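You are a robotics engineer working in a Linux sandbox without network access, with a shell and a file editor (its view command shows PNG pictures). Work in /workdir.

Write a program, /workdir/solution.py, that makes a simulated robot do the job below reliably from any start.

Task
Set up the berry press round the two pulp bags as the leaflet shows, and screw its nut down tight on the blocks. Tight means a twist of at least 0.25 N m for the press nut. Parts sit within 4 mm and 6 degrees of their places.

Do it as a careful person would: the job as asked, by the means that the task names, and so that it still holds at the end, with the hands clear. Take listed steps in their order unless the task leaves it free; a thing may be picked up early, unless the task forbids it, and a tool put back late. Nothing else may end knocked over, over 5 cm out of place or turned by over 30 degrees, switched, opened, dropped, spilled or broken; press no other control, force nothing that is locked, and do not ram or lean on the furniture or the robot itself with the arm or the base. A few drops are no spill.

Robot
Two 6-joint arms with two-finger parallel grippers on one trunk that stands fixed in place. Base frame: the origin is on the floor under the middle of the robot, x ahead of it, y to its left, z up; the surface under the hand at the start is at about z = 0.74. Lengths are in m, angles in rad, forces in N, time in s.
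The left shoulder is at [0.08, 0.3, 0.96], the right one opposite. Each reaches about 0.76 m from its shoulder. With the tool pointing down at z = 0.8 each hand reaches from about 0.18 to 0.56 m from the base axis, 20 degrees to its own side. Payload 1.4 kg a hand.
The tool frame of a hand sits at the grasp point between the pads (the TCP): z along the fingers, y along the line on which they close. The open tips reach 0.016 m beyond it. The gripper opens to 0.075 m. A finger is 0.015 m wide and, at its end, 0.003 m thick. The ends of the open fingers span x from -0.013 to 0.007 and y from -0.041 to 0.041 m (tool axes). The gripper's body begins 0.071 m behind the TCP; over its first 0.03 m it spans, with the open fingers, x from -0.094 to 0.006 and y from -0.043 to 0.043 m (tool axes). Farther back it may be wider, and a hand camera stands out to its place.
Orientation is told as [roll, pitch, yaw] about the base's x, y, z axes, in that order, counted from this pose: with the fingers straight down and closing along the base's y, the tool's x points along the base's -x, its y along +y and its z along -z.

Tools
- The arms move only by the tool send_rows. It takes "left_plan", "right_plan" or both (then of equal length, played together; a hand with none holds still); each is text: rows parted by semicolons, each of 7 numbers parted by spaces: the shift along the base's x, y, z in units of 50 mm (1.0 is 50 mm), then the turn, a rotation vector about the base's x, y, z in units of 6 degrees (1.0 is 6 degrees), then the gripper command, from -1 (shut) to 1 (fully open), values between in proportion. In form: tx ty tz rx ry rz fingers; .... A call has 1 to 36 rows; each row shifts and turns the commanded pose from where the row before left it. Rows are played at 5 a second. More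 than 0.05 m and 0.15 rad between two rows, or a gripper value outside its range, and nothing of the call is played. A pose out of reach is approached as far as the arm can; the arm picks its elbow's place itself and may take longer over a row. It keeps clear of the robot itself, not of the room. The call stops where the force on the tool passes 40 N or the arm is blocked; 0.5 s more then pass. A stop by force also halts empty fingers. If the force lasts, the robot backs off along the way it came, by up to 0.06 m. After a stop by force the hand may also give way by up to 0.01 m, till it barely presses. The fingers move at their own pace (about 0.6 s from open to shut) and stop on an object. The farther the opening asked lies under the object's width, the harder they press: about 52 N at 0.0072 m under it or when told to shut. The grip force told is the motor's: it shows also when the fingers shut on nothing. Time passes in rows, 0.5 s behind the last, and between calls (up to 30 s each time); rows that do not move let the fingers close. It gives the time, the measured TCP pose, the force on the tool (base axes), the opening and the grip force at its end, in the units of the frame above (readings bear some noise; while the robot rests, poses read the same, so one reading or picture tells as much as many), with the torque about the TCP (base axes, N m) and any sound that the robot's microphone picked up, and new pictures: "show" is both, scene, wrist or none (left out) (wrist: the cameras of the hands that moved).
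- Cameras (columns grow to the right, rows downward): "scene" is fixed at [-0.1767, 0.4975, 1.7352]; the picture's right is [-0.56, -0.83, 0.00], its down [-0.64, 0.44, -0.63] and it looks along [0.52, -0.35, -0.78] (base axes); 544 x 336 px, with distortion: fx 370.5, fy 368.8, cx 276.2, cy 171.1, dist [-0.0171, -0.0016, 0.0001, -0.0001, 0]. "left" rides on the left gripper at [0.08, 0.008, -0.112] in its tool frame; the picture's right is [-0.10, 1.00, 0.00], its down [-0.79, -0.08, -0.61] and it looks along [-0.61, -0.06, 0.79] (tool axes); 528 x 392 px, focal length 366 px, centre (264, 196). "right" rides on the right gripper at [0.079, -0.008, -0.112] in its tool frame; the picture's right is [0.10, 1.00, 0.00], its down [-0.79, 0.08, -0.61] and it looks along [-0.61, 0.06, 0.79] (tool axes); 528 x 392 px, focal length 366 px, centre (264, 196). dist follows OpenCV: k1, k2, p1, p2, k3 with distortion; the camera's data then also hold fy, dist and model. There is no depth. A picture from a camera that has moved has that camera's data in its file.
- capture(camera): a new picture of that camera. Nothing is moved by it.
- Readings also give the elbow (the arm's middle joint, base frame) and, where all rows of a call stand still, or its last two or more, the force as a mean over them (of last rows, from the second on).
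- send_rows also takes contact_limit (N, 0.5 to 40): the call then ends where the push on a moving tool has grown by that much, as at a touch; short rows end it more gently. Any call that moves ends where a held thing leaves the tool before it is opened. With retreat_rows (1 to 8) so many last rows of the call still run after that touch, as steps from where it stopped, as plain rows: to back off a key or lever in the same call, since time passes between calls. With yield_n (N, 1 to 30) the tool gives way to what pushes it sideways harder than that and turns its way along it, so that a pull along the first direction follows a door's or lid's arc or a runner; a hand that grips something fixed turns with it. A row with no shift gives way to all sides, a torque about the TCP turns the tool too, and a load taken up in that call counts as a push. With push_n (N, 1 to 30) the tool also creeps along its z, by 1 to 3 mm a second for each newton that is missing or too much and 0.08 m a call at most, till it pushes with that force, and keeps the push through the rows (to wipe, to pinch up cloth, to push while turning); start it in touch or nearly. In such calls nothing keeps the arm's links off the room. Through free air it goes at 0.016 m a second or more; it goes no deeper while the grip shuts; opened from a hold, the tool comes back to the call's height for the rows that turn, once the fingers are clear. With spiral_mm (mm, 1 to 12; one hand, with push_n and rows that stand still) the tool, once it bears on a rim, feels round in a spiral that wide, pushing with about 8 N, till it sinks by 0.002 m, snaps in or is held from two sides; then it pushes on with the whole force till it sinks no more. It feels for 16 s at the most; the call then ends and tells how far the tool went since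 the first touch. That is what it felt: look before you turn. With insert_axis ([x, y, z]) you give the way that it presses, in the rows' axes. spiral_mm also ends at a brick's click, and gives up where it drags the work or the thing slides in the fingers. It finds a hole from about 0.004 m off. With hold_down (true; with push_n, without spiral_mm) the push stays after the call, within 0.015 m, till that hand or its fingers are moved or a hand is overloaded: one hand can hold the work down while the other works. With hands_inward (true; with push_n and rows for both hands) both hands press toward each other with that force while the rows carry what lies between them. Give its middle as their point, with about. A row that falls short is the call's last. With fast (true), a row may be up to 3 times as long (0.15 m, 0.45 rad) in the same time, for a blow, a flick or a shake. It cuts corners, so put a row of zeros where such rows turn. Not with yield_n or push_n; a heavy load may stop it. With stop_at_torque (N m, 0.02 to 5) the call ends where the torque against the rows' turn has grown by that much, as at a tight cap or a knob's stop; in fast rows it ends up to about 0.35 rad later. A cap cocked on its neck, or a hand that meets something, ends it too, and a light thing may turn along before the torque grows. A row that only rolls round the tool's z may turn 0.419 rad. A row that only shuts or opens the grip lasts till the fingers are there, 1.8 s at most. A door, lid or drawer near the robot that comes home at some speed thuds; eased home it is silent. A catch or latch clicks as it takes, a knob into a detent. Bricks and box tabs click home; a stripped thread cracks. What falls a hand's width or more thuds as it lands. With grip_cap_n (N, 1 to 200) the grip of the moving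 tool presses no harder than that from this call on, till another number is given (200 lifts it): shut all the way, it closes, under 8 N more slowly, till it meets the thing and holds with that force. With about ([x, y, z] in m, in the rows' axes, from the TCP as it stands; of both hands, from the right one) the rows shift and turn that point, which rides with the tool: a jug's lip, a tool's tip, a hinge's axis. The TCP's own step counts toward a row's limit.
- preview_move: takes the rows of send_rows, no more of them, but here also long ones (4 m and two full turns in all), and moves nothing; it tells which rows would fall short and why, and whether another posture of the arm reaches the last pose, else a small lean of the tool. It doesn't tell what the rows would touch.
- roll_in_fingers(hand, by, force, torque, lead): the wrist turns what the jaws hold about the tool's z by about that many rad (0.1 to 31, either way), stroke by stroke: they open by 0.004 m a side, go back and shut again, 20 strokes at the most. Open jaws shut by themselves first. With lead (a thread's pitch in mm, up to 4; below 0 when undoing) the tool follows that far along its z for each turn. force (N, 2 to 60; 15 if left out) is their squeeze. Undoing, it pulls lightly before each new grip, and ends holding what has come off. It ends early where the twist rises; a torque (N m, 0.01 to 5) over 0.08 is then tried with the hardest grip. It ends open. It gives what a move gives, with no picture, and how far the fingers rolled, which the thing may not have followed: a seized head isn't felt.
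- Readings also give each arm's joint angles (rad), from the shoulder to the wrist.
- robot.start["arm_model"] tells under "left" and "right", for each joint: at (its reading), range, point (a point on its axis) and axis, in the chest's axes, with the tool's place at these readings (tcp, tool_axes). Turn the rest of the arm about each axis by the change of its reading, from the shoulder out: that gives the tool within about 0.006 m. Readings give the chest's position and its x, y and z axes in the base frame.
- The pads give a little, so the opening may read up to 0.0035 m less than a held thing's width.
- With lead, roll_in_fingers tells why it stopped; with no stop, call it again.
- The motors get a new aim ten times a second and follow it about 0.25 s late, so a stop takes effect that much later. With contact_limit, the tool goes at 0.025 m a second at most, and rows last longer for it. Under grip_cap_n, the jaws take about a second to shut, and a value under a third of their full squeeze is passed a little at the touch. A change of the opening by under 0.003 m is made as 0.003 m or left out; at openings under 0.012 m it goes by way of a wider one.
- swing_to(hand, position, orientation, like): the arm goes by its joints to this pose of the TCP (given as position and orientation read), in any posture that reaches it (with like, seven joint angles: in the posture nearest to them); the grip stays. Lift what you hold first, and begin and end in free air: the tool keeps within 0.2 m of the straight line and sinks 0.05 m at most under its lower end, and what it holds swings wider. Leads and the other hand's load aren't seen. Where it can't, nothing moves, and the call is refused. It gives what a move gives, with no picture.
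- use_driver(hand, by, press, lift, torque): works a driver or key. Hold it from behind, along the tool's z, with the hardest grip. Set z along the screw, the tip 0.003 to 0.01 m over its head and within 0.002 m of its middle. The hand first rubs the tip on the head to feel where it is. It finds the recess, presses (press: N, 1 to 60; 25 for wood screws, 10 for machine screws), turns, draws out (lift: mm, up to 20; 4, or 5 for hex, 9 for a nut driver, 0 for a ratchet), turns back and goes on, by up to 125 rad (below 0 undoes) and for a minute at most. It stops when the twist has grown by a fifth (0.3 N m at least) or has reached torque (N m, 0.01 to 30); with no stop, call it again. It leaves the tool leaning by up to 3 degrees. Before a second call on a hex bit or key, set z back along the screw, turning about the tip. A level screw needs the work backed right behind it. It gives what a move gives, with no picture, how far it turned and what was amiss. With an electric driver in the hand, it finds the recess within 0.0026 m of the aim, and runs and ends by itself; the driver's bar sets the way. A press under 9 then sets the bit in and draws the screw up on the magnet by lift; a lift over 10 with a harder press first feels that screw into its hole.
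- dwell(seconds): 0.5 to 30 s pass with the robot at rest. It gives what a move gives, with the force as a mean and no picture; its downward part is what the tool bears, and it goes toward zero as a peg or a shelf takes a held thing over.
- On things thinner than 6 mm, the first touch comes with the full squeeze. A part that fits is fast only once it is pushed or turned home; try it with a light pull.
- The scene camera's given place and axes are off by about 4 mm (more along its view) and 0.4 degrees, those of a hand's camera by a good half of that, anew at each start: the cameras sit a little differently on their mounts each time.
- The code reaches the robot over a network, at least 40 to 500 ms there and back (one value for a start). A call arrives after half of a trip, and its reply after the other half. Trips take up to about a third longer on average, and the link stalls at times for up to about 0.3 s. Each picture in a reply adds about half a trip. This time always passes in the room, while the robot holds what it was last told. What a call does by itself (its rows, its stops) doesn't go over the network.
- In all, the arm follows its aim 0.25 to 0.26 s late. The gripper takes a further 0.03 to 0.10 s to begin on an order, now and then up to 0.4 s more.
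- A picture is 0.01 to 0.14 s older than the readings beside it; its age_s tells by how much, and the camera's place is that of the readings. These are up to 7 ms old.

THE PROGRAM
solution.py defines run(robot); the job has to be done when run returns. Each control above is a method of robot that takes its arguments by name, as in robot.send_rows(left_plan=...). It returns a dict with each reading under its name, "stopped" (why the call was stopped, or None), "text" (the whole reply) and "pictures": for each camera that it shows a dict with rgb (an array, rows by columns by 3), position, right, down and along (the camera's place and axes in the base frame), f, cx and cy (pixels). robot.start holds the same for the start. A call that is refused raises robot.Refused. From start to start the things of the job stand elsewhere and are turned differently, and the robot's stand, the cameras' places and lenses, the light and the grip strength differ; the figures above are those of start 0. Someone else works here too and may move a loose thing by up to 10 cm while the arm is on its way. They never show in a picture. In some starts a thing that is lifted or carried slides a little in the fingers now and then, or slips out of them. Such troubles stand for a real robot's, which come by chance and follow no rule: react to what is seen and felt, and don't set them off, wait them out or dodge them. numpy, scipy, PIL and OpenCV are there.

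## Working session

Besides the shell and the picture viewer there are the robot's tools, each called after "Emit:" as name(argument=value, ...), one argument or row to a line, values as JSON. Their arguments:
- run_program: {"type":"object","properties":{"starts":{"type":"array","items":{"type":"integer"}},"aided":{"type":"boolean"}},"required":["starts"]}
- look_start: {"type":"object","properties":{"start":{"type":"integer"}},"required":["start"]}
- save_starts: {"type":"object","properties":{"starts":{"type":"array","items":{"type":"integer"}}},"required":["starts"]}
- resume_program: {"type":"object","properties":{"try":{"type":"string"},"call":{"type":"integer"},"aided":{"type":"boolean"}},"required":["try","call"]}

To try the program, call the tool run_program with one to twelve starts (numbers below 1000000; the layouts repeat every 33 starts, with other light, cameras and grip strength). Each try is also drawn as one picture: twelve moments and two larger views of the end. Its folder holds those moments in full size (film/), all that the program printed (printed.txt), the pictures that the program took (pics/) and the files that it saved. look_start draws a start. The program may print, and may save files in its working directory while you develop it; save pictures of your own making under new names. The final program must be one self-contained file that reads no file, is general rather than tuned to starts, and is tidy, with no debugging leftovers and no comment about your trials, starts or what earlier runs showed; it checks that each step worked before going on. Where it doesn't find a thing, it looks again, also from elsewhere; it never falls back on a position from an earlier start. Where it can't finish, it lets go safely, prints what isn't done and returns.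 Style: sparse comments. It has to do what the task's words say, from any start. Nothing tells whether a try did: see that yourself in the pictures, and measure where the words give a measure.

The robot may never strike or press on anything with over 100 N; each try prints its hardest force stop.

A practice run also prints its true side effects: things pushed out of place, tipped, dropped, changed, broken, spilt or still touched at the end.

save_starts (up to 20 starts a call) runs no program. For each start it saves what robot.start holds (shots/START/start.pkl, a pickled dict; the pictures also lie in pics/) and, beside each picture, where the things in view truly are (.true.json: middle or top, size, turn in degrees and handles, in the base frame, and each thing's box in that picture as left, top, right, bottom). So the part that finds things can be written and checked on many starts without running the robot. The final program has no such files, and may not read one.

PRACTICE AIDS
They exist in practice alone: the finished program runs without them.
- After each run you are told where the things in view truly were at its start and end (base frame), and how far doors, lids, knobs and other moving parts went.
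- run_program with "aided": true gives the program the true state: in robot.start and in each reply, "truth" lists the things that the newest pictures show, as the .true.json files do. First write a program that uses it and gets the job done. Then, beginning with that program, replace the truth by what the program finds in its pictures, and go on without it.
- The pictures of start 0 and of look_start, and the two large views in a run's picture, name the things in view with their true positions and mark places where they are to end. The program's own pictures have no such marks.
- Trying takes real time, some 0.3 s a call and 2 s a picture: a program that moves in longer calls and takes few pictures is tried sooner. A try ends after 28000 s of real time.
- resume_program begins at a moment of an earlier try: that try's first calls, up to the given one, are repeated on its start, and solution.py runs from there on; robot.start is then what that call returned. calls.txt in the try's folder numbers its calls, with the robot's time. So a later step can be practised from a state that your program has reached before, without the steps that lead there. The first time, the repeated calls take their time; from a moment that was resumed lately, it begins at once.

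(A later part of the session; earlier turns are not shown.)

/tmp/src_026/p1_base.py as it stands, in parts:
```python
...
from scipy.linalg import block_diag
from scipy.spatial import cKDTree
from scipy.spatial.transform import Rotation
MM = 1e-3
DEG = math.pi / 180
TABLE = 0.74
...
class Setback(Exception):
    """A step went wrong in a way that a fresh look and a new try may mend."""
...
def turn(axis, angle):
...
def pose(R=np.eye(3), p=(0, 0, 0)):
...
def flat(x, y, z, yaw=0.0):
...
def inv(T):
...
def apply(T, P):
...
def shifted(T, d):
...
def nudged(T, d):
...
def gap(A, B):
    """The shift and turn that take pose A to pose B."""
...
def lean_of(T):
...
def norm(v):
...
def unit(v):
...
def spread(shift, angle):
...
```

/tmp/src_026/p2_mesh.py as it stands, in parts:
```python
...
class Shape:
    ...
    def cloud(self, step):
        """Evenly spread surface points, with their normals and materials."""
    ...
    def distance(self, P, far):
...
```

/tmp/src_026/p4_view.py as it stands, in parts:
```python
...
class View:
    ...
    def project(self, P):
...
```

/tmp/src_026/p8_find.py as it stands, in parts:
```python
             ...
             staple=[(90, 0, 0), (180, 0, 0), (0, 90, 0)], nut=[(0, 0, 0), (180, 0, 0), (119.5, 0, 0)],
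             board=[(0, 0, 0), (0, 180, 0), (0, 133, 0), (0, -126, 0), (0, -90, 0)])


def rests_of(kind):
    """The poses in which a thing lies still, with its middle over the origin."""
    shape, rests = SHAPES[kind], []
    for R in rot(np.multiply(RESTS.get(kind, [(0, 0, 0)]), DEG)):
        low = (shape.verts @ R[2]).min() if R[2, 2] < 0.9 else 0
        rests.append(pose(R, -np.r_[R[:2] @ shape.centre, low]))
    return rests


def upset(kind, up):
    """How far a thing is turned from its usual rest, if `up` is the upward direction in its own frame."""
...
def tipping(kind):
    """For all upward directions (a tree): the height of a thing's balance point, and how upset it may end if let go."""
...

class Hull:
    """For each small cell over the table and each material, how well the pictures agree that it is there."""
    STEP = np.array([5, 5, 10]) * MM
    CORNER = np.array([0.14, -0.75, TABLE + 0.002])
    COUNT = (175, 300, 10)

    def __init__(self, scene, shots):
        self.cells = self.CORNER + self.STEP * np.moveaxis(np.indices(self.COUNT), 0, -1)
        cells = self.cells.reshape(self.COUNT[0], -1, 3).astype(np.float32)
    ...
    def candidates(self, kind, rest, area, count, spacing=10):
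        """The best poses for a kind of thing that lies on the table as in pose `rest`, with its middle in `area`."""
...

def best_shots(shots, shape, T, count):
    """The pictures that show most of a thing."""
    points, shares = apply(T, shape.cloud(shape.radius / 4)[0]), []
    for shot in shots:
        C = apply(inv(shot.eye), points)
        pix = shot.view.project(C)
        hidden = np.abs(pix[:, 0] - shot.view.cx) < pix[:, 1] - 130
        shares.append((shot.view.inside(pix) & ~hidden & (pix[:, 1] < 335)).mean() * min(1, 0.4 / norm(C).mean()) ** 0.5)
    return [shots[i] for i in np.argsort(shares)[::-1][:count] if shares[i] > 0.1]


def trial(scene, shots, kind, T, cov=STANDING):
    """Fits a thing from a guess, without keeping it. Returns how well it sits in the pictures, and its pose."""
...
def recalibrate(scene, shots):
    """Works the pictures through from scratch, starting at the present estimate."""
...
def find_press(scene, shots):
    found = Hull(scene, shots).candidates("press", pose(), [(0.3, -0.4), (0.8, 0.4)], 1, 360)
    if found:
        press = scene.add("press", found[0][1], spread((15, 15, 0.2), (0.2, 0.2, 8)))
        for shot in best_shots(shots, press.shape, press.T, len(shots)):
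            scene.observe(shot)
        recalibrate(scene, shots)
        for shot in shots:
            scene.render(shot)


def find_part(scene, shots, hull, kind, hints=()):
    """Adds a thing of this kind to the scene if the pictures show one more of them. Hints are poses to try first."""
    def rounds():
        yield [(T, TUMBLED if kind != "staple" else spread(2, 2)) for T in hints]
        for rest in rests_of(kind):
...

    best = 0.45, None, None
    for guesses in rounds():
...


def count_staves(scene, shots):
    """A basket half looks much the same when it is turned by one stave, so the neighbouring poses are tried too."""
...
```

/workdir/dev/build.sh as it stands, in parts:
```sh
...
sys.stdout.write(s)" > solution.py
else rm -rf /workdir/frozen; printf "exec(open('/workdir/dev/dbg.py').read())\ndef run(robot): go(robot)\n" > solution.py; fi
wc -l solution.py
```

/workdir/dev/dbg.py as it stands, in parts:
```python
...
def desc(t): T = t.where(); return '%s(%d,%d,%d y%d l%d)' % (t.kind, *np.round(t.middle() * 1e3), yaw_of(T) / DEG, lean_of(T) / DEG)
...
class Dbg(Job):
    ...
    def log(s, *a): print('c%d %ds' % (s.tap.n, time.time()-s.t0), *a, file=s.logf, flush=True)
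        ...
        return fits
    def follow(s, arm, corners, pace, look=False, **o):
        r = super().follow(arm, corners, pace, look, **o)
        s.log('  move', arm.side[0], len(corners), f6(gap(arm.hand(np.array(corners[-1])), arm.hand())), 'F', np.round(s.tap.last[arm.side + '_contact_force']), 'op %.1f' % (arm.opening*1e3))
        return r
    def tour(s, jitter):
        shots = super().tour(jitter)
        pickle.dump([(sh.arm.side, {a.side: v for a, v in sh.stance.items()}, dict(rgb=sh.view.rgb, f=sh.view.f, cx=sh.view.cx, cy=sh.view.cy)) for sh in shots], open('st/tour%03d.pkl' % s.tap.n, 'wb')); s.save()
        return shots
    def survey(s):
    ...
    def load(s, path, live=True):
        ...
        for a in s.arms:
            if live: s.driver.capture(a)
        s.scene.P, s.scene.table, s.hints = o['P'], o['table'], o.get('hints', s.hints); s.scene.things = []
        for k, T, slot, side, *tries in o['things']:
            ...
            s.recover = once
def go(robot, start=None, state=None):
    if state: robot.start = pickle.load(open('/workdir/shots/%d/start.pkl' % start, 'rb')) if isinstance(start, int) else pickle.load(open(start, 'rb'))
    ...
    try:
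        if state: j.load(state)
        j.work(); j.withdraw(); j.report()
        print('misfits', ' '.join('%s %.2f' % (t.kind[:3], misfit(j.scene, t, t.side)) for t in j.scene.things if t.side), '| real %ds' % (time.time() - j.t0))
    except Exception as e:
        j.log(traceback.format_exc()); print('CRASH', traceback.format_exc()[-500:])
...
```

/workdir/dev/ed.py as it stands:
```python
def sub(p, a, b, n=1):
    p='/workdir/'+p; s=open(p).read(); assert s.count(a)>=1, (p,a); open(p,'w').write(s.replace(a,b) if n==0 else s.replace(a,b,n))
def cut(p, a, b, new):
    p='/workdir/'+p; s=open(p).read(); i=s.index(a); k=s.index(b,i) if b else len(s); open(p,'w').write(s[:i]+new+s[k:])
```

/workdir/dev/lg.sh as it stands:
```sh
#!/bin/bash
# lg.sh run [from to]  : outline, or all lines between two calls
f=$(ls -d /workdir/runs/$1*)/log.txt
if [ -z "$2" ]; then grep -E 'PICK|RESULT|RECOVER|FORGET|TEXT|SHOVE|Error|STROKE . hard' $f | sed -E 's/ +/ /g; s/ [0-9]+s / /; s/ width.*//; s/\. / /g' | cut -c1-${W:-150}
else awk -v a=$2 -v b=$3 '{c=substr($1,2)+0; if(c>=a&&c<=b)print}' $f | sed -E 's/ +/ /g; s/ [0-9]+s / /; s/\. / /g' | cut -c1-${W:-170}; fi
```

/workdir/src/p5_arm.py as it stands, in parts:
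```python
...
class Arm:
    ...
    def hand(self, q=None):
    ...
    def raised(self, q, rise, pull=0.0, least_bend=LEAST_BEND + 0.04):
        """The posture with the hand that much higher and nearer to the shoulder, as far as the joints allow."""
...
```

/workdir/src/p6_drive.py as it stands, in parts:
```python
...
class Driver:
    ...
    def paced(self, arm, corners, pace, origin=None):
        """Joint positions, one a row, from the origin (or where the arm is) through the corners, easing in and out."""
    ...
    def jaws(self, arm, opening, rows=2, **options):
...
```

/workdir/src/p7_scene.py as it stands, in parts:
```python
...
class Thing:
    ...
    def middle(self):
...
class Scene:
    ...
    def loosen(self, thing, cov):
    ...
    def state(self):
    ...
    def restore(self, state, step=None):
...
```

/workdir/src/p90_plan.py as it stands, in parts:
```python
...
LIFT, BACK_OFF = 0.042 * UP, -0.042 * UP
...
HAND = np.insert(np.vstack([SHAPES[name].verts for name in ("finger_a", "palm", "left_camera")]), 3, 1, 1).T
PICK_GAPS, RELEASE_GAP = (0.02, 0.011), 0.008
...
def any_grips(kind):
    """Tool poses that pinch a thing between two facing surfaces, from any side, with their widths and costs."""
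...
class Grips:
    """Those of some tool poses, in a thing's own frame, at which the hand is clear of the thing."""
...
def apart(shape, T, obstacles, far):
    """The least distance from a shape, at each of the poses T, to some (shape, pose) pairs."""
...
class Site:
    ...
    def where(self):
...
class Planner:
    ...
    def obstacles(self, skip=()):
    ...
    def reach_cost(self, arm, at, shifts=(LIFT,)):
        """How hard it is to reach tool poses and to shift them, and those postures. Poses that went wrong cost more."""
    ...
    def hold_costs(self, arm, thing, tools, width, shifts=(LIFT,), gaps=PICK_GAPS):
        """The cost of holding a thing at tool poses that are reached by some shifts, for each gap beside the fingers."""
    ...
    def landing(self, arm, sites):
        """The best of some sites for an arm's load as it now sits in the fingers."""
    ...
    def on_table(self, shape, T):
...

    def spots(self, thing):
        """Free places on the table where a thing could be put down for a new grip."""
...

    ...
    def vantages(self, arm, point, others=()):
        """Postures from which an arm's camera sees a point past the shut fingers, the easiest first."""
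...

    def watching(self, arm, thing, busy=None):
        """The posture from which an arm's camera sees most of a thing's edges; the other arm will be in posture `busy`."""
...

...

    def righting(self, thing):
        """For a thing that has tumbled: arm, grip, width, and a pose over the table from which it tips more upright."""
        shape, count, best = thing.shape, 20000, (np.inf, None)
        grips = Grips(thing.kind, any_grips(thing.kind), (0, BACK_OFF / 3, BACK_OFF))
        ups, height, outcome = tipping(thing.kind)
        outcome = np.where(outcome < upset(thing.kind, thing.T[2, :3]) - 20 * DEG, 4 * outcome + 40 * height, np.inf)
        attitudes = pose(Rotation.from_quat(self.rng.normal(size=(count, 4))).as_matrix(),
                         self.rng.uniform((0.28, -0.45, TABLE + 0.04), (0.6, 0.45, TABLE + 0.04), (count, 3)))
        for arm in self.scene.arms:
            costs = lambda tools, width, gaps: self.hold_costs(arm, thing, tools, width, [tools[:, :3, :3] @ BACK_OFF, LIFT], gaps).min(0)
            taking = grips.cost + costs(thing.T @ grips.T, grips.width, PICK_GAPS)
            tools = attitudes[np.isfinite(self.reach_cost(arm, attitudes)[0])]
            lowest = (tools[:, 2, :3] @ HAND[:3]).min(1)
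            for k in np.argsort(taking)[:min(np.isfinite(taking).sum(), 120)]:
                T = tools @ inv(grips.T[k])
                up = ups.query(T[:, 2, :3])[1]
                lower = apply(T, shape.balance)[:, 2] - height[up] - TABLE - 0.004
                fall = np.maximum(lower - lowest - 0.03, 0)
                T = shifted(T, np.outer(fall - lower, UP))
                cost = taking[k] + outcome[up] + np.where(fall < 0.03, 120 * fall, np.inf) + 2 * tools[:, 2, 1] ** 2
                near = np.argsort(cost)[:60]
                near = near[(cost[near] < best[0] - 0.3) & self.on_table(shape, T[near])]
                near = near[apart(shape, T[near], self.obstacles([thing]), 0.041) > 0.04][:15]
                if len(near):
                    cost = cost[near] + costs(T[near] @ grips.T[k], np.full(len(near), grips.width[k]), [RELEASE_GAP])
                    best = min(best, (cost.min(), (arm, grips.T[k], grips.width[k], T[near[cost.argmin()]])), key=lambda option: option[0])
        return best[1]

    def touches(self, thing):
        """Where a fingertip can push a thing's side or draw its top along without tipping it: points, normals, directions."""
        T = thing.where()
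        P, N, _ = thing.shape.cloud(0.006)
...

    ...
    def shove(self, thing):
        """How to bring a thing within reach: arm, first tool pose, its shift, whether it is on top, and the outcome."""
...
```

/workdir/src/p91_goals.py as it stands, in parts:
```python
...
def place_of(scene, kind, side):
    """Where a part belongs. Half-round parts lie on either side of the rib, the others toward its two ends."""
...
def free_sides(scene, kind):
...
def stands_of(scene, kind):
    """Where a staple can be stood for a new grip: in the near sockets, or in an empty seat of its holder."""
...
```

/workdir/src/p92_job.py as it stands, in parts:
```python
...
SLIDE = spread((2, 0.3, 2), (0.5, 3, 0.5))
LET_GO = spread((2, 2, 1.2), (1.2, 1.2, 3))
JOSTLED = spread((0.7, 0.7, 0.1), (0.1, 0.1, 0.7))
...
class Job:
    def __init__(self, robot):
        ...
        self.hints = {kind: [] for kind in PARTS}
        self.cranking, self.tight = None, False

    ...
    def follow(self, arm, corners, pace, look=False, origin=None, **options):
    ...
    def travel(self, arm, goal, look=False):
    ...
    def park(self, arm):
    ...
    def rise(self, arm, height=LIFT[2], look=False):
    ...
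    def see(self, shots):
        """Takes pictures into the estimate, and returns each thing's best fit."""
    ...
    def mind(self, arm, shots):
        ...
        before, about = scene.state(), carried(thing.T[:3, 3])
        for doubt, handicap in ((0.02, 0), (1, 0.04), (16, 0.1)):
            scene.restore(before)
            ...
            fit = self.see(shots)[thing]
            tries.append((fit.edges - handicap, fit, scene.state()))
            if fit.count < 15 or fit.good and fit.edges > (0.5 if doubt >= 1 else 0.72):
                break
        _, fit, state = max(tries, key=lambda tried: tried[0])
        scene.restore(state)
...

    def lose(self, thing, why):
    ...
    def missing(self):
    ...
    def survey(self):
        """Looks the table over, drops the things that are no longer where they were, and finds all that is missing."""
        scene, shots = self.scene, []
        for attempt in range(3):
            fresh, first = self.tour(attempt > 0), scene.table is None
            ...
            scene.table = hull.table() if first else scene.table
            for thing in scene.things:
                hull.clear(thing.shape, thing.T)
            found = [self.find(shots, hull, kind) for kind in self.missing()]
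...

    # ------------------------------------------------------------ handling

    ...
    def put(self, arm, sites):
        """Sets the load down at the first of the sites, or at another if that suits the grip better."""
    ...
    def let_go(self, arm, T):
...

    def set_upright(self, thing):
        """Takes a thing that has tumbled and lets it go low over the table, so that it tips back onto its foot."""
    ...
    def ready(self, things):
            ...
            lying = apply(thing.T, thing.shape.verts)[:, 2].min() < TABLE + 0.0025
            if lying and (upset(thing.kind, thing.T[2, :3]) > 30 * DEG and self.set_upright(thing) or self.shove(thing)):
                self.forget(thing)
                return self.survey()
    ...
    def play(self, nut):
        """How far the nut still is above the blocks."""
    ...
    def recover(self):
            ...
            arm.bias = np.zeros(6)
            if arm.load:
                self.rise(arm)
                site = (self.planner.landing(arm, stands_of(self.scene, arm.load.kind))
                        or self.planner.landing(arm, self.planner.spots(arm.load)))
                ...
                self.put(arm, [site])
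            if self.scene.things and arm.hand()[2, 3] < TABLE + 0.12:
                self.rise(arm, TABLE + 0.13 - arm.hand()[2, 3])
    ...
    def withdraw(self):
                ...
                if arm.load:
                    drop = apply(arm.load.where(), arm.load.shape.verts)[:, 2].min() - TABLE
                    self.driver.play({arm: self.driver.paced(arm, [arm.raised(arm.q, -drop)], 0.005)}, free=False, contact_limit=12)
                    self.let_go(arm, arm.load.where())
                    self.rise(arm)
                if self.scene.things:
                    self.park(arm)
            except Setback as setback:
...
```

View /workdir/v/a.png

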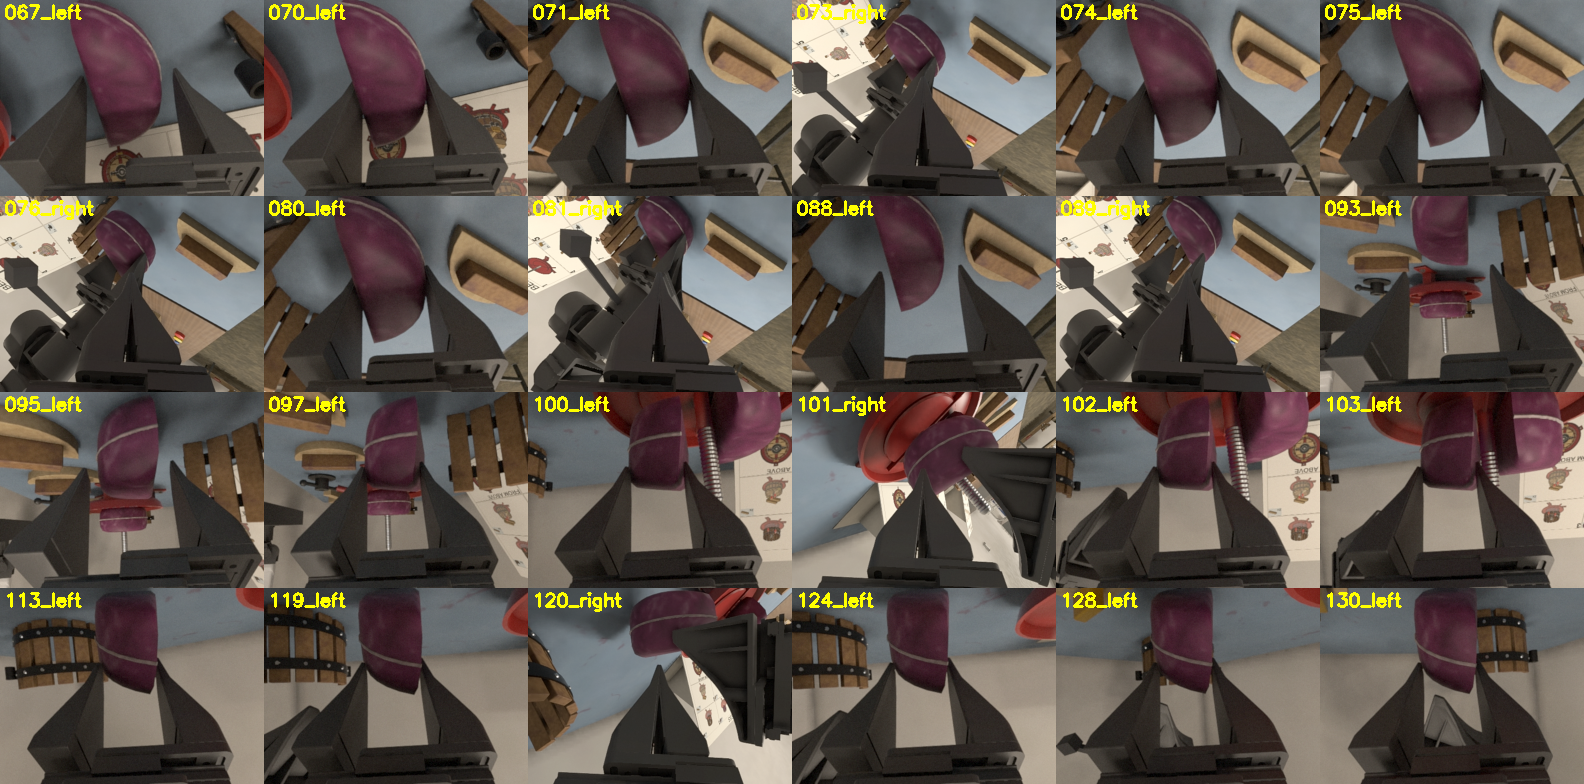

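```bash
cd /workdir && cat > /tmp/e.py <<'EOF'
exec(open('/workdir/dev/ed.py').read())
cut('src/p8_find.py', 'class Hull:', 'def best_shots', '''def random_turns(rng, count):
    return Rotation.from_quat(rng.normal(size=(count, 4))).as_matrix()


def template(kind, rest, top=np.inf):
    """Points just inside and just outside a thing in pose `rest`, their materials, and weights that reward a match."""
    shape, rng = SHAPES[kind], np.random.default_rng(0)
    P, N, stuff = shape.cloud(shape.radius / 14)
    margin = min(0.011, shape.radius / 5) if top == np.inf else 0.011
    inner, outer = apply(rest, P - 0.002 * N), apply(rest, P + margin * N)
    free = (shape.distance(P + margin * N, 0.02) > 0.72 * margin) & (np.abs(outer[:, 2] - 0.047) < top)
    a, b = (rng.permutation(np.flatnonzero(m & (stuff < UNSEEN)))[:130] for m in (inner[:, 2] - 0.047 < top, free))
    weight = np.r_[np.full(len(a), 1 / len(a)), np.full(len(b), -0.8 / len(b))].astype(np.float32)
    return np.vstack([inner[a], outer[b]]), np.r_[stuff[a], stuff[b]], weight


class Hull:
    """For each small cell and each material, how well the pictures agree that an unknown thing has it there."""

    def __init__(self, scene, shots, corner=(0.14, -0.75, TABLE + 0.002), step=(0.005, 0.005, 0.01), count=(175, 300, 10)):
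        self.corner, self.step = np.array(corner), np.broadcast_to(step, 3)
        self.cells = self.corner + self.step * np.moveaxis(np.indices(count), 0, -1)
        cells = self.cells.reshape(count[0], -1, 3).astype(np.float32)
        support, allowed = np.zeros(cells.shape[:2] + (8,), np.float32), np.ones(cells.shape[:2] + (8,), np.float32)
        for shot in shots:
            render = scene.render(shot)
            C = apply(inv(shot.eye).astype(np.float32), cells)
            at = shot.view.project(C).astype(np.float32)
            owner, stuff = render.thing[render.face], render.stuff[render.face][..., None]
            hidden = cv2.dilate((owner >= len(scene.things)).astype(np.uint8), np.ones((13, 13)))
            known = cv2.dilate(((stuff == range(8)) | (stuff == WHITE)).astype(np.uint8), np.ones((7, 7))) * (np.arange(8) != BLUE)
            visible = cv2.remap(render.near, at, None, cv2.INTER_NEAREST) * (C[..., 2] - 0.004) < 1
            sample = lambda image: visible[..., None] * np.dstack(
                [cv2.remap(cv2.blur(image[..., k:k + 4], (3, 3)), at, None, cv2.INTER_LINEAR) for k in (0, 4)])
            chance = shot.view.chance * (1 - hidden[..., None])
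            seen = sample(chance)
            support += sample(chance * (1 - known))
            allowed *= 1 - 0.85 * seen[..., :1] - 0.25 * (seen[..., 1:].sum(2, keepdims=True) - seen)
        self.value = (allowed * np.minimum(support / 1.5, 1)).reshape(count + (8,))
        self.blue = support.reshape(self.value.shape)[:, :, 0, BLUE] > 0.8

    def table(self):
        """Lower and upper corner of the table top, as far as it was seen."""
        blue = cv2.morphologyEx(self.blue.astype(np.uint8), cv2.MORPH_OPEN, np.ones((3, 3))) > 0
        xs, ys = self.cells[blue.sum(1) > 25, 0, 0, 0], self.cells[0, blue.sum(0) > 20, 0, 1]
        return np.array([(xs.min(), ys.min()), (xs.max(), ys.max())])

    def clear(self, shape, T):
        near = norm(self.cells - apply(T, shape.centre)) < shape.radius + 0.01
        near[near] = shape.distance(apply(inv(T), self.cells[near]), 0.02) < 0.012
        self.value[near] *= 0.1

    def lying(self, kind, rest, area, count, spacing=10):
        """The best poses for a kind of thing that lies on the table as in pose `rest`, with its middle in `area`."""
        shape, (points, stuff, weight) = SHAPES[kind], template(kind, rest, 0.047)
        pad = int(shape.radius / self.step[0]) + 4
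        value = np.pad(self.value, ((pad, pad), (pad, pad), (0, 0), (0, 0)))
        busy = cv2.blur(self.value[..., np.bincount(stuff).argmax()].max(2), (pad, pad)) > 0.06
        xy = self.cells[:, :, 0, :2]
        spots = np.argwhere(busy & ((xy > area[0]) & (xy < area[1])).all(-1) & (np.indices(busy.shape).sum(0) % 2 == 0))
        if not len(spots):
            return []
        yaws, strides = np.arange(0, 360, spacing) * DEG, np.array(value.strides) // 4
        first = (spots + pad) @ strides[:2]
        cells = np.round(np.maximum(apply(flat(0, 0, 0, yaws), points) / self.step, (-999, -999, 0))).astype(int)
        scores = np.array([value.ravel()[first[:, None] + offsets] @ weight for offsets in cells @ strides[:3] + stuff])
        found, period = [], math.pi if kind in ("block", "nut", "holder", "loaded_holder") and not lean_of(rest) else 2 * math.pi
        while len(found) < count and scores.max() > 0.08:
            i, j = np.unravel_index(scores.argmax(), scores.shape)
            found.append(flat(*xy[tuple(spots[j])], TABLE, yaws[i]) @ rest)
            alike = np.abs((yaws - yaws[i] + period / 2) % period - period / 2) < 16 * DEG
            scores[np.ix_(alike, norm(spots - spots[j]) * self.step[0] < 0.3 * shape.radius)] = -1
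        return found

    def lumps(self, kind, area):
        """The places within `area` that hold most of a thing's chief material."""
        shape, xy = SHAPES[kind], self.cells[..., :2]
        value = self.value[..., np.bincount(template(kind, pose())[1]).argmax()] * ((xy > area[0]) & (xy < area[1])).all(-1)
        density = gaussian_filter(value ** 2, 0.35 * shape.radius / self.step, mode="constant")
        least = 0.25 * density.max()
        while density.max() > least:
            point = self.cells[np.unravel_index(density.argmax(), density.shape)]
            density[norm(self.cells - point) < 1.5 * shape.radius] = 0
            yield point

    def tumbled(self, kind, point, count):
        """The best poses, at any attitude, for a kind of thing near a point. Many random guesses climb side by side."""
        shape, rng = SHAPES[kind], np.random.default_rng(0)
        points, stuff, weight = template(kind, pose(p=-shape.centre))
        corners = shape.probes[::4] - shape.centre

        def score(T):
            i = np.round((apply(T, points) - self.corner) / self.step).astype(int)
            i = np.moveaxis(np.clip(i, 0, np.array(self.value.shape[:3]) - 1), -1, 0)
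            return self.value[(*i, stuff)] @ weight - 30 * np.maximum(TABLE - apply(T, corners)[..., 2].min(1), 0)

        T = pose(random_turns(rng, 3000), point + rng.normal(0, 0.25 * shape.radius, (3000, 3)))
        scores = score(T)
        for size in np.geomspace(0.35, 0.05, 60):
            tried = nudged(T, rng.normal(0, size, (len(T), 6)) * np.repeat([0.45 * shape.radius, 1], 3))
            new = score(tried)
            T[new > scores], scores = tried[new > scores], np.maximum(new, scores)
            keep = np.argsort(-scores)[:int(0.965 * len(T))]
            T, scores = T[keep], scores[keep]
        found = []
        while len(T) and len(found) < count:
            found.append(T[0] @ pose(p=-shape.centre))
            T = T[norm(gap(T[0], T) / np.repeat([0.3 * shape.radius, 20 * DEG], 3)) > 1]
        return found


''')
sub('src/p1_base.py', 'from scipy.spatial import', 'from scipy.ndimage import gaussian_filter\nfrom scipy.spatial import')
sub('src/p8_find.py', '''.candidates("press", pose(), [(0.3, -0.4), (0.8, 0.4)], 1, 360)
    if found:
        press = scene.add("press", found[0][1],''', '''.lying("press", pose(), [(0.3, -0.4), (0.8, 0.4)], 1, 360)
    if found:
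        press = scene.add("press", found[0],''')
cut('src/p8_find.py', 'def find_part', 'def count_staves', '''def best_guess(scene, shots, kind, guesses, cov):
    """Tries some poses for one more thing of a kind. Returns the best score, with its pose and the covariance."""
    best = NO_GUESS
    for T in guesses:
        if best[0] < 0.68 and all(norm(t.middle() - apply(T, t.shape.centre)) > 0.015 for t in scene.of(kind)):
            best = max(best, (*trial(scene, shots, kind, T, cov), cov), key=lambda tried: tried[0])
    return best


def guess_lying(scene, shots, hull, kind, hints):
    """The best guess among some hinted poses and, failing those, the poses in which a thing can lie on the table."""
    best = best_guess(scene, shots, kind, hints, TUMBLED if kind != "staple" else spread(2, 2))
    for rest in rests_of(kind):
        if best[0] < SURE:
            cov = TUMBLED if lean_of(rest) else STANDING * (4 if kind == "leaflet" else 1)
            guesses = hull.lying(kind, rest, scene.table + [[0.01], [-0.01]], 12)
            best = max(best, best_guess(scene, shots, kind, guesses, cov), key=lambda tried: tried[0])
    return best


def guess_tumbled(scene, shots, close_ups, kind, point):
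    """The best guess for a thing that is near a point, however it leans."""
    size = SHAPES[kind].radius
    hull = Hull(scene, close_ups + shots, point - 2 * size, size / 14, (56, 56, 56))
    return best_guess(scene, close_ups, kind, hull.tumbled(kind, point, 24), spread(60 * size, 8))


''')
sub('src/p8_find.py', '''def rests_of(kind):''', '''NO_GUESS, SURE = (0.45, None, None), 0.56


def rests_of(kind):''')
sub('src/p8_find.py', '''0, -90, 0)])


NO_GUESS''', '''0, -90, 0)])
NO_GUESS''')
sub('src/p90_plan.py', '''    def watching(self''', '''    def lookouts(self, arm, point):
        """Two postures from which an arm's camera has a free sight of a point, from different sides."""
        q = self.vantages(arm, point)
        if len(q):
            way = unit(arm.eye(q)[:, :3, 3] - point)
            ray = point + np.linspace(0.025, 0.2, 30)[:, None, None] * way
            free = np.min([shape.distance(apply(inv(T), ray), 0.01).min(0) for shape, T in self.obstacles()], 0) > 0.005
            q, way = q[free][:70], way[free][:70]
        return q[[0, np.argmin(way @ way[0])]] if len(q) else []

    def watching(self''')
sub('src/p90_plan.py', 'Rotation.from_quat(self.rng.normal(size=(count, 4))).as_matrix(),\n                        ', 'random_turns(self.rng, count),')
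cut('src/p92_job.py', '''            for thing in scene.things:
                hull.clear''', '''    # ------------------------------------------------------------ handling''', '''            found = [self.find(shots, hull, kind, attempt > 0 or not first) for kind in self.missing()]
            if first:
                recalibrate(scene, shots)
            elif any(found):
                self.see(shots + self.close_ups)
            count_staves(scene, shots)
            if not self.missing() or attempt and not any(kind in PLACES for kind in self.missing()):
                return
        raise Setback("not found: " + ", ".join(self.missing() if scene.things else ["press"]))

    def find(self, shots, hull, kind, closely):
        """Adds a thing of this kind to the scene if there is one more of them."""
        scene, hints = self.scene, list(self.hints[kind])
        if kind == "staple":
            hints += [holder.T @ pose(p=(x * MM, 0, 4 * MM)) for holder in scene.of("holder") for x in SEATS]
        if kind in PLACES and self.hints[kind]:
            hints += [place_of(scene, kind, side) for side in free_sides(scene, kind)]
        loaded = kind == "holder" and not scene.of("staple")
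        best = guess_lying(scene, shots, hull, "loaded_holder" if loaded else kind, hints)
        if closely and kind in PLACES and best[0] < SURE + 0.05:
            lumps = Hull(scene, shots, step=0.008, count=(110, 188, 27)).lumps(kind, scene.table)
            for point in itertools.islice(lumps, 3):
                best = max(best, guess_tumbled(scene, shots, self.look_at(point), kind, point), key=lambda tried: tried[0])
                if best[0] > SURE:
                    break
        if best[1] is not None:
            hull.clear(SHAPES[kind], best[1])
            return scene.add(kind, *best[1:])

    def look_at(self, point):
        shots = []
        for arm in self.arms:
            for q in self.planner.lookouts(arm, point):
                shots += self.travel(arm, q, True)
            self.park(arm)
        self.see(shots)
        self.close_ups += shots
        return shots

''')
sub('src/p92_job.py', '''        scene, shots = self.scene, []
''', '''        scene, shots, self.close_ups = self.scene, [], []
''')
sub('src/p92_job.py', '''        self.cranking, self.tight = None, False''', '''        self.close_ups, self.cranking, self.tight = [], None, False''')
EOF
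python3 /tmp/e.py; cat dev/t13.py; ls runs/026_start105/st | tr '\n' ' '; dev/lg.sh 026_start105 | tail -22
```

```text
exec(open('/workdir/dev/off.py').read())
def resurvey(run,call,tour):
    j=offline(run,call); T=pickle.load(open(j.run+'/st/tour%03d.pkl'%tour,'rb')); shots=[]
    for side,st,pic in T:
        for a in j.arms: a.q,a.opening=st[a.side]
        shots.append(j.driver.shot(j.arms[side=='right'],pic))
    LOG[0]=lambda *a: print(*a) if float(a[-1].split()[-1])>0.4 else None
    j.tour=lambda jitter: shots
    try: Job.survey(j)
    except Setback as e: print(e)
    print(' '.join(map(desc,j.scene.things))); return j
if __name__=='__main__':
    resurvey('024_start66',214,214); resurvey('024_start21',6,6); resurvey('024_start22',55,55)
006.pkl 027.pkl 054.pkl 072.pkl 093.pkl 112.pkl 131.pkl 147.pkl 155.pkl 163.pkl 171.pkl 179.pkl 187.pkl 195.pkl 203.pkl 211.pkl 213.pkl tour006.pkl tour147.pkl tour155.pkl tour163.pkl tour171.pkl tour179.pkl tour187.pkl tour195.pkl tour203.pkl tour211.pkl c0 RECOVER 
c6 PICK bag(428,-137,771 y78 l0) right grip [34 34 50.] tilt 49
c27 RESULT bag [-2.4 -1.4 -0.2|1.2 0.3 -2.0] misfit 0.60
c27 PICK bag(542,162,771 y-62 l0) left grip [36 3 51.] tilt 14
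c54 RESULT bag [1.3 -0.2 -0.0|0.9 1.2 0.3] stop
c54 PICK bag(521,196,771 y-138 l1) left grip [ 35 -26 50.] tilt 49
c72 RESULT bag [-2.8 1.3 0.3|-1.0 0.9 2.1] misfit 0.57
c72 PICK half(443,475,788 y93 l0) left grip [69 16 98.] tilt 14
c93 RESULT half [-0.8 -0.8 -0.1|0.2 -0.1 -0.1] misfit 0.30
c93 PICK half(639,-127,787 y-61 l0) right grip [ 69 -16 98.] tilt 35
c112 RESULT half [1.4 0.9 0.2|0.0 -0.0 0.0] misfit 0.41
c112 PICK staple(365,-41,766 y-64 l0) left grip [ 0 -1 49.] tilt 40
c131 RESULT staple [0.4 0.1 -0.2|0.2 0.2 -1.5] misfit 0.26
c131 PICK staple(336,18,766 y-63 l0) left grip [ 0 6 49.] tilt 8
c140 TEXT ['stopped in row 7 (left hand): the held thing left the tool; the commanded pose is now the measured one']
c140 FORGET staple(346,30,863 y-42 l2)
c140 RECOVER the staple slipped from the left hand
c163 RECOVER the staple slipped from the left hand
c187 RECOVER the staple slipped from the left hand
```

```bash
cd /workdir && python3 - <<'EOF'
exec(open('/workdir/dev/ed.py').read())
sub('src/p92_job.py','attempt > 0 or not first','not first')
EOF
cat > dev/t15.py <<'EOF'
exec(open('/workdir/dev/off.py').read())
def first(run):
    run=glob.glob('/workdir/runs/'+run+'*')[0]
    class R: pass
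    r=R(); r.start=pickle.load(open(run+'/start.pkl','rb')); r.Refused=Exception
    os.makedirs('/tmp/off',exist_ok=True); os.chdir('/tmp/off')
    j=Dbg(r); shots=[]; t0=time.time(); sc=[]
    for side,st,pic in pickle.load(open(run+'/st/tour006.pkl','rb')):
        for a in j.arms: a.q,a.opening=st[a.side]
        shots.append(j.driver.shot(j.arms[side=='right'],pic))
    LOG[0]=lambda *a: sc.append(float(a[-1].split()[-1]))
    def tour(jitter):
        if jitter: raise Setback('again '+str(j.missing()))
        return shots
    j.tour=tour
    try: Job.survey(j)
    except Setback as e: print(e)
    old=pickle.load(open(run+'/st/006.pkl','rb'))['things']
    d=[min(norm(t.middle()-apply(T,SHAPES[k].centre)) for k,T,*_ in old if k==t.kind)*1e3 for t in j.scene.things if any(k==t.kind for k,*_ in old)]
    print(run[-8:],len(j.scene.things),len(old),'maxdiff %.1f'%max(d),'trials',len(sc),'%.0fs'%(time.time()-t0),flush=True)
for r in sys.argv[1:]: first(r)
EOF
export OMP_NUM_THREADS=1 OPENBLAS_NUM_THREADS=1
(python3 dev/t15.py 026_start100 026_start104 026_start105 026_start107 026_start108 026_start109 & python3 dev/t15.py 026_start110 026_start112 026_start113 026_start114 026_start121 026_start126; wait) 2>&1 | tail -20
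```

```text
again ['staple']
Traceback (most recent call last):
  File "/workdir/dev/t15.py", line 21, in <module>
    for r in sys.argv[1:]: first(r)
                           ~~~~~^^^
  File "/workdir/dev/t15.py", line 20, in first
    print(run[-8:],len(j.scene.things),len(old),'maxdiff %.1f'%max(d),'trials',len(sc),'%.0fs'%(time.time()-t0),flush=True)
                                                               ~~~^^^
ValueError: max() iterable argument is empty
start113 14 14 maxdiff 0.1 trials 60 15s
start114 14 14 maxdiff 2.6 trials 66 17s
again ['staple', 'staple']
Traceback (most recent call last):
  File "/workdir/dev/t15.py", line 21, in <module>
    for r in sys.argv[1:]: first(r)
                           ~~~~~^^^
  File "/workdir/dev/t15.py", line 20, in first
    print(run[-8:],len(j.scene.things),len(old),'maxdiff %.1f'%max(d),'trials',len(sc),'%.0fs'%(time.time()-t0),flush=True)
                                                               ~~~^^^
ValueError: max() iterable argument is empty
```

```bash
cd /workdir && python3 - <<'EOF'
exec(open('/workdir/dev/ed.py').read())
sub('dev/t15.py',"old=pickle.load(open(run+'/st/006.pkl','rb'))['things']","old,f=next((o,f[-7:]) for f in sorted(glob.glob(run+'/st/[0-9]*.pkl')) for o in [pickle.load(open(f,'rb'))['things']] if len(o)>11)")
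sub('dev/t15.py',"print(run[-8:],","print(run[-8:],f,")
EOF
export OMP_NUM_THREADS=1 OPENBLAS_NUM_THREADS=1
(python3 dev/t15.py 026_start100 026_start104 026_start105 026_start107 026_start108 026_start109 & python3 dev/t15.py 026_start110 026_start112  026_start121 026_start126; wait) 2>&1 | tail -20
```

```text
start100 006.pkl 14 14 maxdiff 0.1 trials 21 12s
start110 006.pkl 14 14 maxdiff 0.1 trials 41 15s
start112 006.pkl 14 14 maxdiff 1.3 trials 47 15s
again ['staple']
start104 014.pkl 13 13 maxdiff 0.2 trials 103 20s
start105 006.pkl 14 14 maxdiff 0.1 trials 22 11s
again ['staple', 'staple']
start121 014.pkl 12 12 maxdiff 4.1 trials 148 22s
start107 006.pkl 14 14 maxdiff 9.7 trials 49 15s
again ['leaflet']
start126 014.pkl 13 13 maxdiff 2.3 trials 44 14s
start108 006.pkl 14 14 maxdiff 0.1 trials 42 15s
start109 006.pkl 14 14 maxdiff 0.2 trials 61 16s
```

```bash
cd /workdir && cat > /tmp/e.py <<'EOF'
exec(open('/workdir/dev/ed.py').read())
sub('src/p92_job.py', '''                best = max(best, guess_tumbled(scene, shots, self.look_at(point), kind, point), key=lambda tried: tried[0])
''', '''                close_ups = self.look_at(point)
                best = max(best, guess_lying(scene, close_ups, hull, kind, hints), key=lambda tried: tried[0])
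                if best[0] < SURE + 0.1:
                    best = max(best, guess_tumbled(scene, shots, close_ups, kind, point), key=lambda tried: tried[0])
''')
cut('src/p92_job.py', '''        for doubt, handicap in ((0.02''', '''        _, fit, state = max(tries''', '''        for doubt, swing, handicap in SLIDES:
            if tries and (fit.count < 15 or fit.good and fit.edges > 0.72 or len(tries) > 1 and max(tries, key=score)[0] > 0.46):
                break
            scene.restore(before)
            scene.loosen(thing, doubt * about @ SLIDE @ about.T)
            thing.T = pose(turn(Y, swing * DEG)) @ thing.T
            fit = self.see(shots)[thing]
            tries.append((fit.edges * min(fit.colour / 0.5, 1) - handicap, fit, scene.state()))
''')
sub('src/p92_job.py', '''            if tries and (fit.count < 15 or fit.good and fit.edges > 0.72 or len(tries) > 1 and max(tries, key=score)[0] > 0.46):
                break
''', '')
sub('src/p92_job.py', '''- handicap, fit, scene.state()))
''', '''- handicap, fit, scene.state()))
            if not swing and (fit.count < 15 or fit.good and fit.edges > (0.5 if doubt >= 1 else 0.72)):
                break
''')
sub('src/p92_job.py', '''LET_GO = ''', '''# how a load may have slid: a factor on SLIDE, a swing about the pads in degrees, and the better fit that this asks for
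SLIDES = [(0.02, 0, 0), (1, 0, 0.04), (16, 0, 0.1)] + [(9, swing, 0.16) for swing in (-100, -75, -50, -25, 25, 50, 75, 100)]
LET_GO = ''')
cut('src/p90_plan.py', '    def righting', '    def touches', '''    def righting(self, thing):
        """For a thing that has tumbled: arm, grip, width, and a pose over a free spot from which it tips most upright."""
        shape, count, best = thing.shape, 20000, (np.inf, None)
        grips = Grips(thing.kind, any_grips(thing.kind), (0, BACK_OFF / 3, BACK_OFF))
        ups, height, outcome = tipping(thing.kind)
        outcome = 4 * outcome + 40 * height
        for arm in self.scene.arms:
            costs = lambda tools, width, gaps: self.hold_costs(arm, thing, tools, width, [tools[:, :3, :3] @ BACK_OFF, LIFT], gaps).min(0)
            taking = grips.cost + costs(thing.T @ grips.T, grips.width, PICK_GAPS)
            tools = pose(random_turns(self.rng, count), self.rng.uniform((0.28, -0.45, TABLE + 0.04), (0.6, 0.45, TABLE + 0.04), (count, 3)))
            tools = tools[np.isfinite(self.reach_cost(arm, tools)[0])]
            lowest = (tools[:, 2, :3] @ HAND[:3]).min(1)
            for k in np.argsort(taking)[:min(np.isfinite(taking).sum(), 120)]:
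                T = tools @ inv(grips.T[k])
                up, middle = ups.query(T[:, 2, :3])[1], apply(T, shape.balance)
                lower = middle[:, 2] - height[up] - TABLE - 0.004
                fall = np.maximum(lower - lowest - 0.03, 0)
                T = shifted(T, np.outer(fall - lower, UP))
                cost = taking[k] + outcome[up] + np.where(fall < 0.03, 120 * fall, np.inf) + 2 * tools[:, 2, 1] ** 2
                cost += 20 * np.maximum(np.abs(norm(middle[:, :2] - arm.foot[:2]) - 0.42) - 0.06, 0)
                near = np.argsort(cost)[:80]
                near = near[(cost[near] < best[0] - 0.3) & self.on_table(shape, T[near])]
                free = apart(shape, T[near], self.obstacles([thing]), 0.05)
                cost[near] += 60 * (0.05 - free)
                near = near[free > 0.025][:15]
                if len(near):
                    cost = cost[near] + costs(T[near] @ grips.T[k], np.full(len(near), grips.width[k]), [RELEASE_GAP])
                    best = min(best, (cost.min(), (arm, grips.T[k], grips.width[k], T[near[cost.argmin()]])), key=lambda option: option[0])
        return best[1]

''')
sub('src/p92_job.py', '''            if lying and (upset(thing.kind, thing.T[2, :3]) > 30 * DEG and self.set_upright(thing) or self.shove(thing)):
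''', '''            means = [self.shove] * bool(lying) + [self.set_upright]
            if any(move(thing) for move in means[::-1 if upset(thing.kind, thing.T[2, :3]) > 10 * DEG else 1]):
''')
cut('src/p92_job.py', '''            if arm.load:
                self.rise(arm)
                site = ''', '''            if self.scene.things and arm.hand()''', '''            if arm.load:
                self.put_aside(arm)
''')
sub('src/p92_job.py', '''    def set_upright(self''', '''    def put_aside(self, arm):
        """Sets the load down out of the way, by feel if the pictures don't show how it sits in the fingers."""
        thing = arm.load
        self.rise(arm)
        site = self.planner.landing(arm, stands_of(self.scene, thing.kind)) or self.planner.landing(arm, self.planner.spots(thing))
        try:
            if site is None:
                raise Setback(f"there is nowhere to put the {thing.kind} down")
            self.put(arm, [site])
        except Setback:
            if not arm.load or not self.planner.may_drop(thing):
                raise
            self.feel_down(arm)

    def feel_down(self, arm):
        drop = apply(arm.load.where(), arm.load.shape.verts)[:, 2].min() - TABLE
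        self.driver.play({arm: self.driver.paced(arm, [arm.raised(arm.q, -drop)], 0.005)}, free=False, contact_limit=12)
        self.let_go(arm, arm.load.where())
        self.rise(arm)

    def set_upright(self''')
cut('src/p92_job.py', '''                    drop = apply(arm.load.where(), arm.load.shape.verts)[:, 2].min() - TABLE
                    self''', '''                if self.scene.things:
                    self.park''', '''                    self.feel_down(arm)
''')
sub('src/p90_plan.py', '''    def spots(self''', '''    def may_drop(self, thing):
        """Whether there is only bare table under a thing."""
        T = shifted(thing.where(), np.linspace(0, TABLE - thing.middle()[2], 8)[:, None] * UP)
        return self.on_table(thing.shape, T[0]) and apart(thing.shape, T, self.obstacles([thing]), 0.01).min() > 0.008

    def spots(self''')
sub('dev/dbg.py', '''    def follow(s, arm, corners, pace, look=False, **o):
''', '''    def follow(s, arm, corners, pace, look=False, **o):
        D = getattr(s, 'drops', [])
        if arm.load and arm.load.kind in D and pace > 0.02 and s.tap.n > getattr(s, 'after', 0):
            D.remove(arm.load.kind); path = s.driver.paced(arm, corners, pace); path = path[:1 + int(s.rand.random() * len(path))]
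            s.driver.play({arm: path}, 1, free=False); s.log('TEXT DROP', desc(arm.load)); print('drop', desc(arm.load))
            s.driver.jaws(arm, arm.opening + 0.02, 4); s.driver.jaws(arm, 0, 5)
            if arm.opening < 0.003: s.lose(arm.load, 'slipped')
''')
sub('dev/dbg.py', '''def go(robot, start=None, state=None):''', '''def go(robot, start=None, state=None, drops=0, kinds=None, after=0):''')
sub('dev/dbg.py', '''        if state: j.load(state)
''', '''        if state: j.load(state)
        j.rand = np.random.default_rng(int(robot.start['pictures']['left']['rgb'].sum())); j.after = after
        j.drops = list(j.rand.choice(kinds or list(PLACES), drops, replace=False))
''')
EOF
python3 /tmp/e.py; cat > solution.py <<'EOF'
exec(open('/workdir/dev/dbg.py').read())
def run(robot): go(robot,'/workdir/runs/026_start105/start.pkl','/workdir/runs/026_start105/st/147.pkl')
EOF
python3 - <<'EOF'
exec(open('/workdir/dev/ed.py').read())
sub('dev/dbg.py','''        if live:
            rec''','''        if live and len(s.scene.things) >= 14:
            rec''')
EOF
sed -n 145,149p runs/026_start105/calls.txt; sed -n 75,90p runs/026_start100/calls.txt | tr '\n' ';'; ls runs/026_start100/st | tr '\n' ' '
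```

```text
145 465.3 s send_rows
146 469.5 s send_rows
147 474.9 s send_rows
148 487.9 s send_rows
149 493.8 s send_rows
75 246.6 s send_rows;76 250.6 s send_rows;77 250.9 s capture;78 258.0 s send_rows;79 259.6 s send_rows;80 264.0 s send_rows;81 267.2 s send_rows;82 270.9 s send_rows;83 275.4 s send_rows;84 281.0 s send_rows;85 304.8 s send_rows;86 310.8 s send_rows;87 312.4 s send_rows;88 316.8 s send_rows;89 320.0 s send_rows;90 323.6 s send_rows;006.pkl 025.pkl 046.pkl 066.pkl 084.pkl 092.pkl 100.pkl 102.pkl tour006.pkl tour084.pkl tour092.pkl tour100.pkl 
```

Emit:
resume_program(
  try="026_start105",
  call=147,
)

```text
start 105: the program ran to its end; ended at 729 s after 38 calls; force stops 0; side effects: none; picture: runs/030_start105/film.png
truly, at the start (base frame, m): pulp bag middle [0.433, -0.135, 0.771], turned 79.0 degrees; basket half middle [0.643, -0.121, 0.787], turned -61.0 degrees; half-round board middle [0.388, 0.352, 0.758], turned 174.0 degrees; press block middle [0.466, -0.244, 0.753], turned -15.0 degrees; pulp bag middle [0.542, 0.165, 0.771], turned -62.0 degrees; basket half middle [0.438, 0.475, 0.787], turned 95.0 degrees; half-round board middle [0.294, 0.373, 0.758], turned 178.0 degrees; press block middle [0.515, -0.364, 0.753], turned 160.0 degrees; press nut middle [0.355, 0.231, 0.758], turned -180.0 degrees; staple holder middle [0.353, -0.012, 0.754], turned -63.0 degrees; leaflet middle [0.733, 0.211, 0.873], turned -90.0 degrees
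truly, at the end (base frame, m): pulp bag middle [0.489, 0.064, 0.816], turned 88.0 degrees; basket half middle [0.492, -0.009, 0.827], turned -90.0 degrees; brass staple middle [0.575, 0.03, 0.857], turned -85.0 degrees; half-round board middle [0.388, 0.352, 0.758], turned 174.0 degrees; press block middle [0.466, -0.244, 0.753], turned -15.0 degrees; pulp bag middle [0.49, -0.004, 0.816], turned -87.0 degrees; basket half middle [0.49, 0.069, 0.827], turned 90.0 degrees; brass staple middle [0.364, 0.012, 0.78], turned -150.0 degrees; half-round board middle [0.294, 0.373, 0.758], turned 178.0 degrees; press block middle [0.515, -0.364, 0.753], turned 160.0 degrees; press nut middle [0.355, 0.231, 0.758], turned -180.0 degrees; staple holder middle [0.353, -0.012, 0.754], turned -63.0 degrees
Setback: no way to move a staple was found.
Setback: no way to move a staple was found.
Setback: no way to move a staple was found.
Not done: a staple is not in its place; a board is not in its place; a board is not in its place; a block is not in its place; a block is not in its place; a nut is not in its place; the nut is not tight.
misfits bag 0.64 bag 0.69 sta 0.76 hal 0.22 hal 0.51 | real 300s
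```

```bash
cd /workdir && dev/lg.sh 030_start105 147 168 | cut -c1-330 | grep -v -E 'trial.* 0\.[0-3][0-9]$| move ' | head -40; ls runs/030_start105/ov | tr '\n' ' '
```

```text
c149 RECOVER 
c149 SURVEY
c163 trial staple [365 6 761.] y33 l26 0.45
c163 trial staple [373 -4 765.] y40 l41 0.46
c163 trial staple [370 2 761.] y34 l9 0.42
c163 trial staple [365 8 759.] y31 l39 0.46
c163 trial staple [372 -3 764.] y-135 l36 0.43
163_left.jpg 163_left_raw.jpg 166_left.jpg 166_left_raw.jpg 169_left.jpg 169_left_raw.jpg 169_right.jpg 169_right_raw.jpg 
```

```bash
cd /workdir && grep -E "FOUND" runs/030_start105/log.txt | grep -o "staple([^)]*)" | tr '\n' ' '; cd runs/030_start105; ls pics | grep png | tr '\n' ' '; cd ../..;  python3 dev/ov.py 030_start105 2 1.3 all 163l 163l! 169l 169r
```

```text
staple(572,26,857 y-85 l0) staple(372,-5,767 y40 l42) staple(572,27,857 y-85 l0) staple(372,-4,767 y40 l42) staple(572,27,857 y-85 l0) staple(372,-4,767 y40 l42) 183_left.png 183_right.png 184_left.png 185_right.png 188_left.png 188_right.png 189_left.png 189_right.png 190_left.png 190_right.png 192_left.png 192_right.png 193_left.png 193_right.png 194_left.png 194_right.png 195_left.png 197_left.png 199_right.png 200_right.png 202_left.png 204_left.png 206_left.png 207_left.png 209_left.png 209_right.png 211_left.png 211_right.png 212_left.png 212_right.png 213_left.png 213_right.png 214_left.png 214_right.png 215_left.png 215_right.png 219_left.png 219_right.png 220_left.png 220_right.png 221_left.png 221_right.png 222_left.png 222_right.png 223_left.png 223_right.png 224_left.png 224_right.png 
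```

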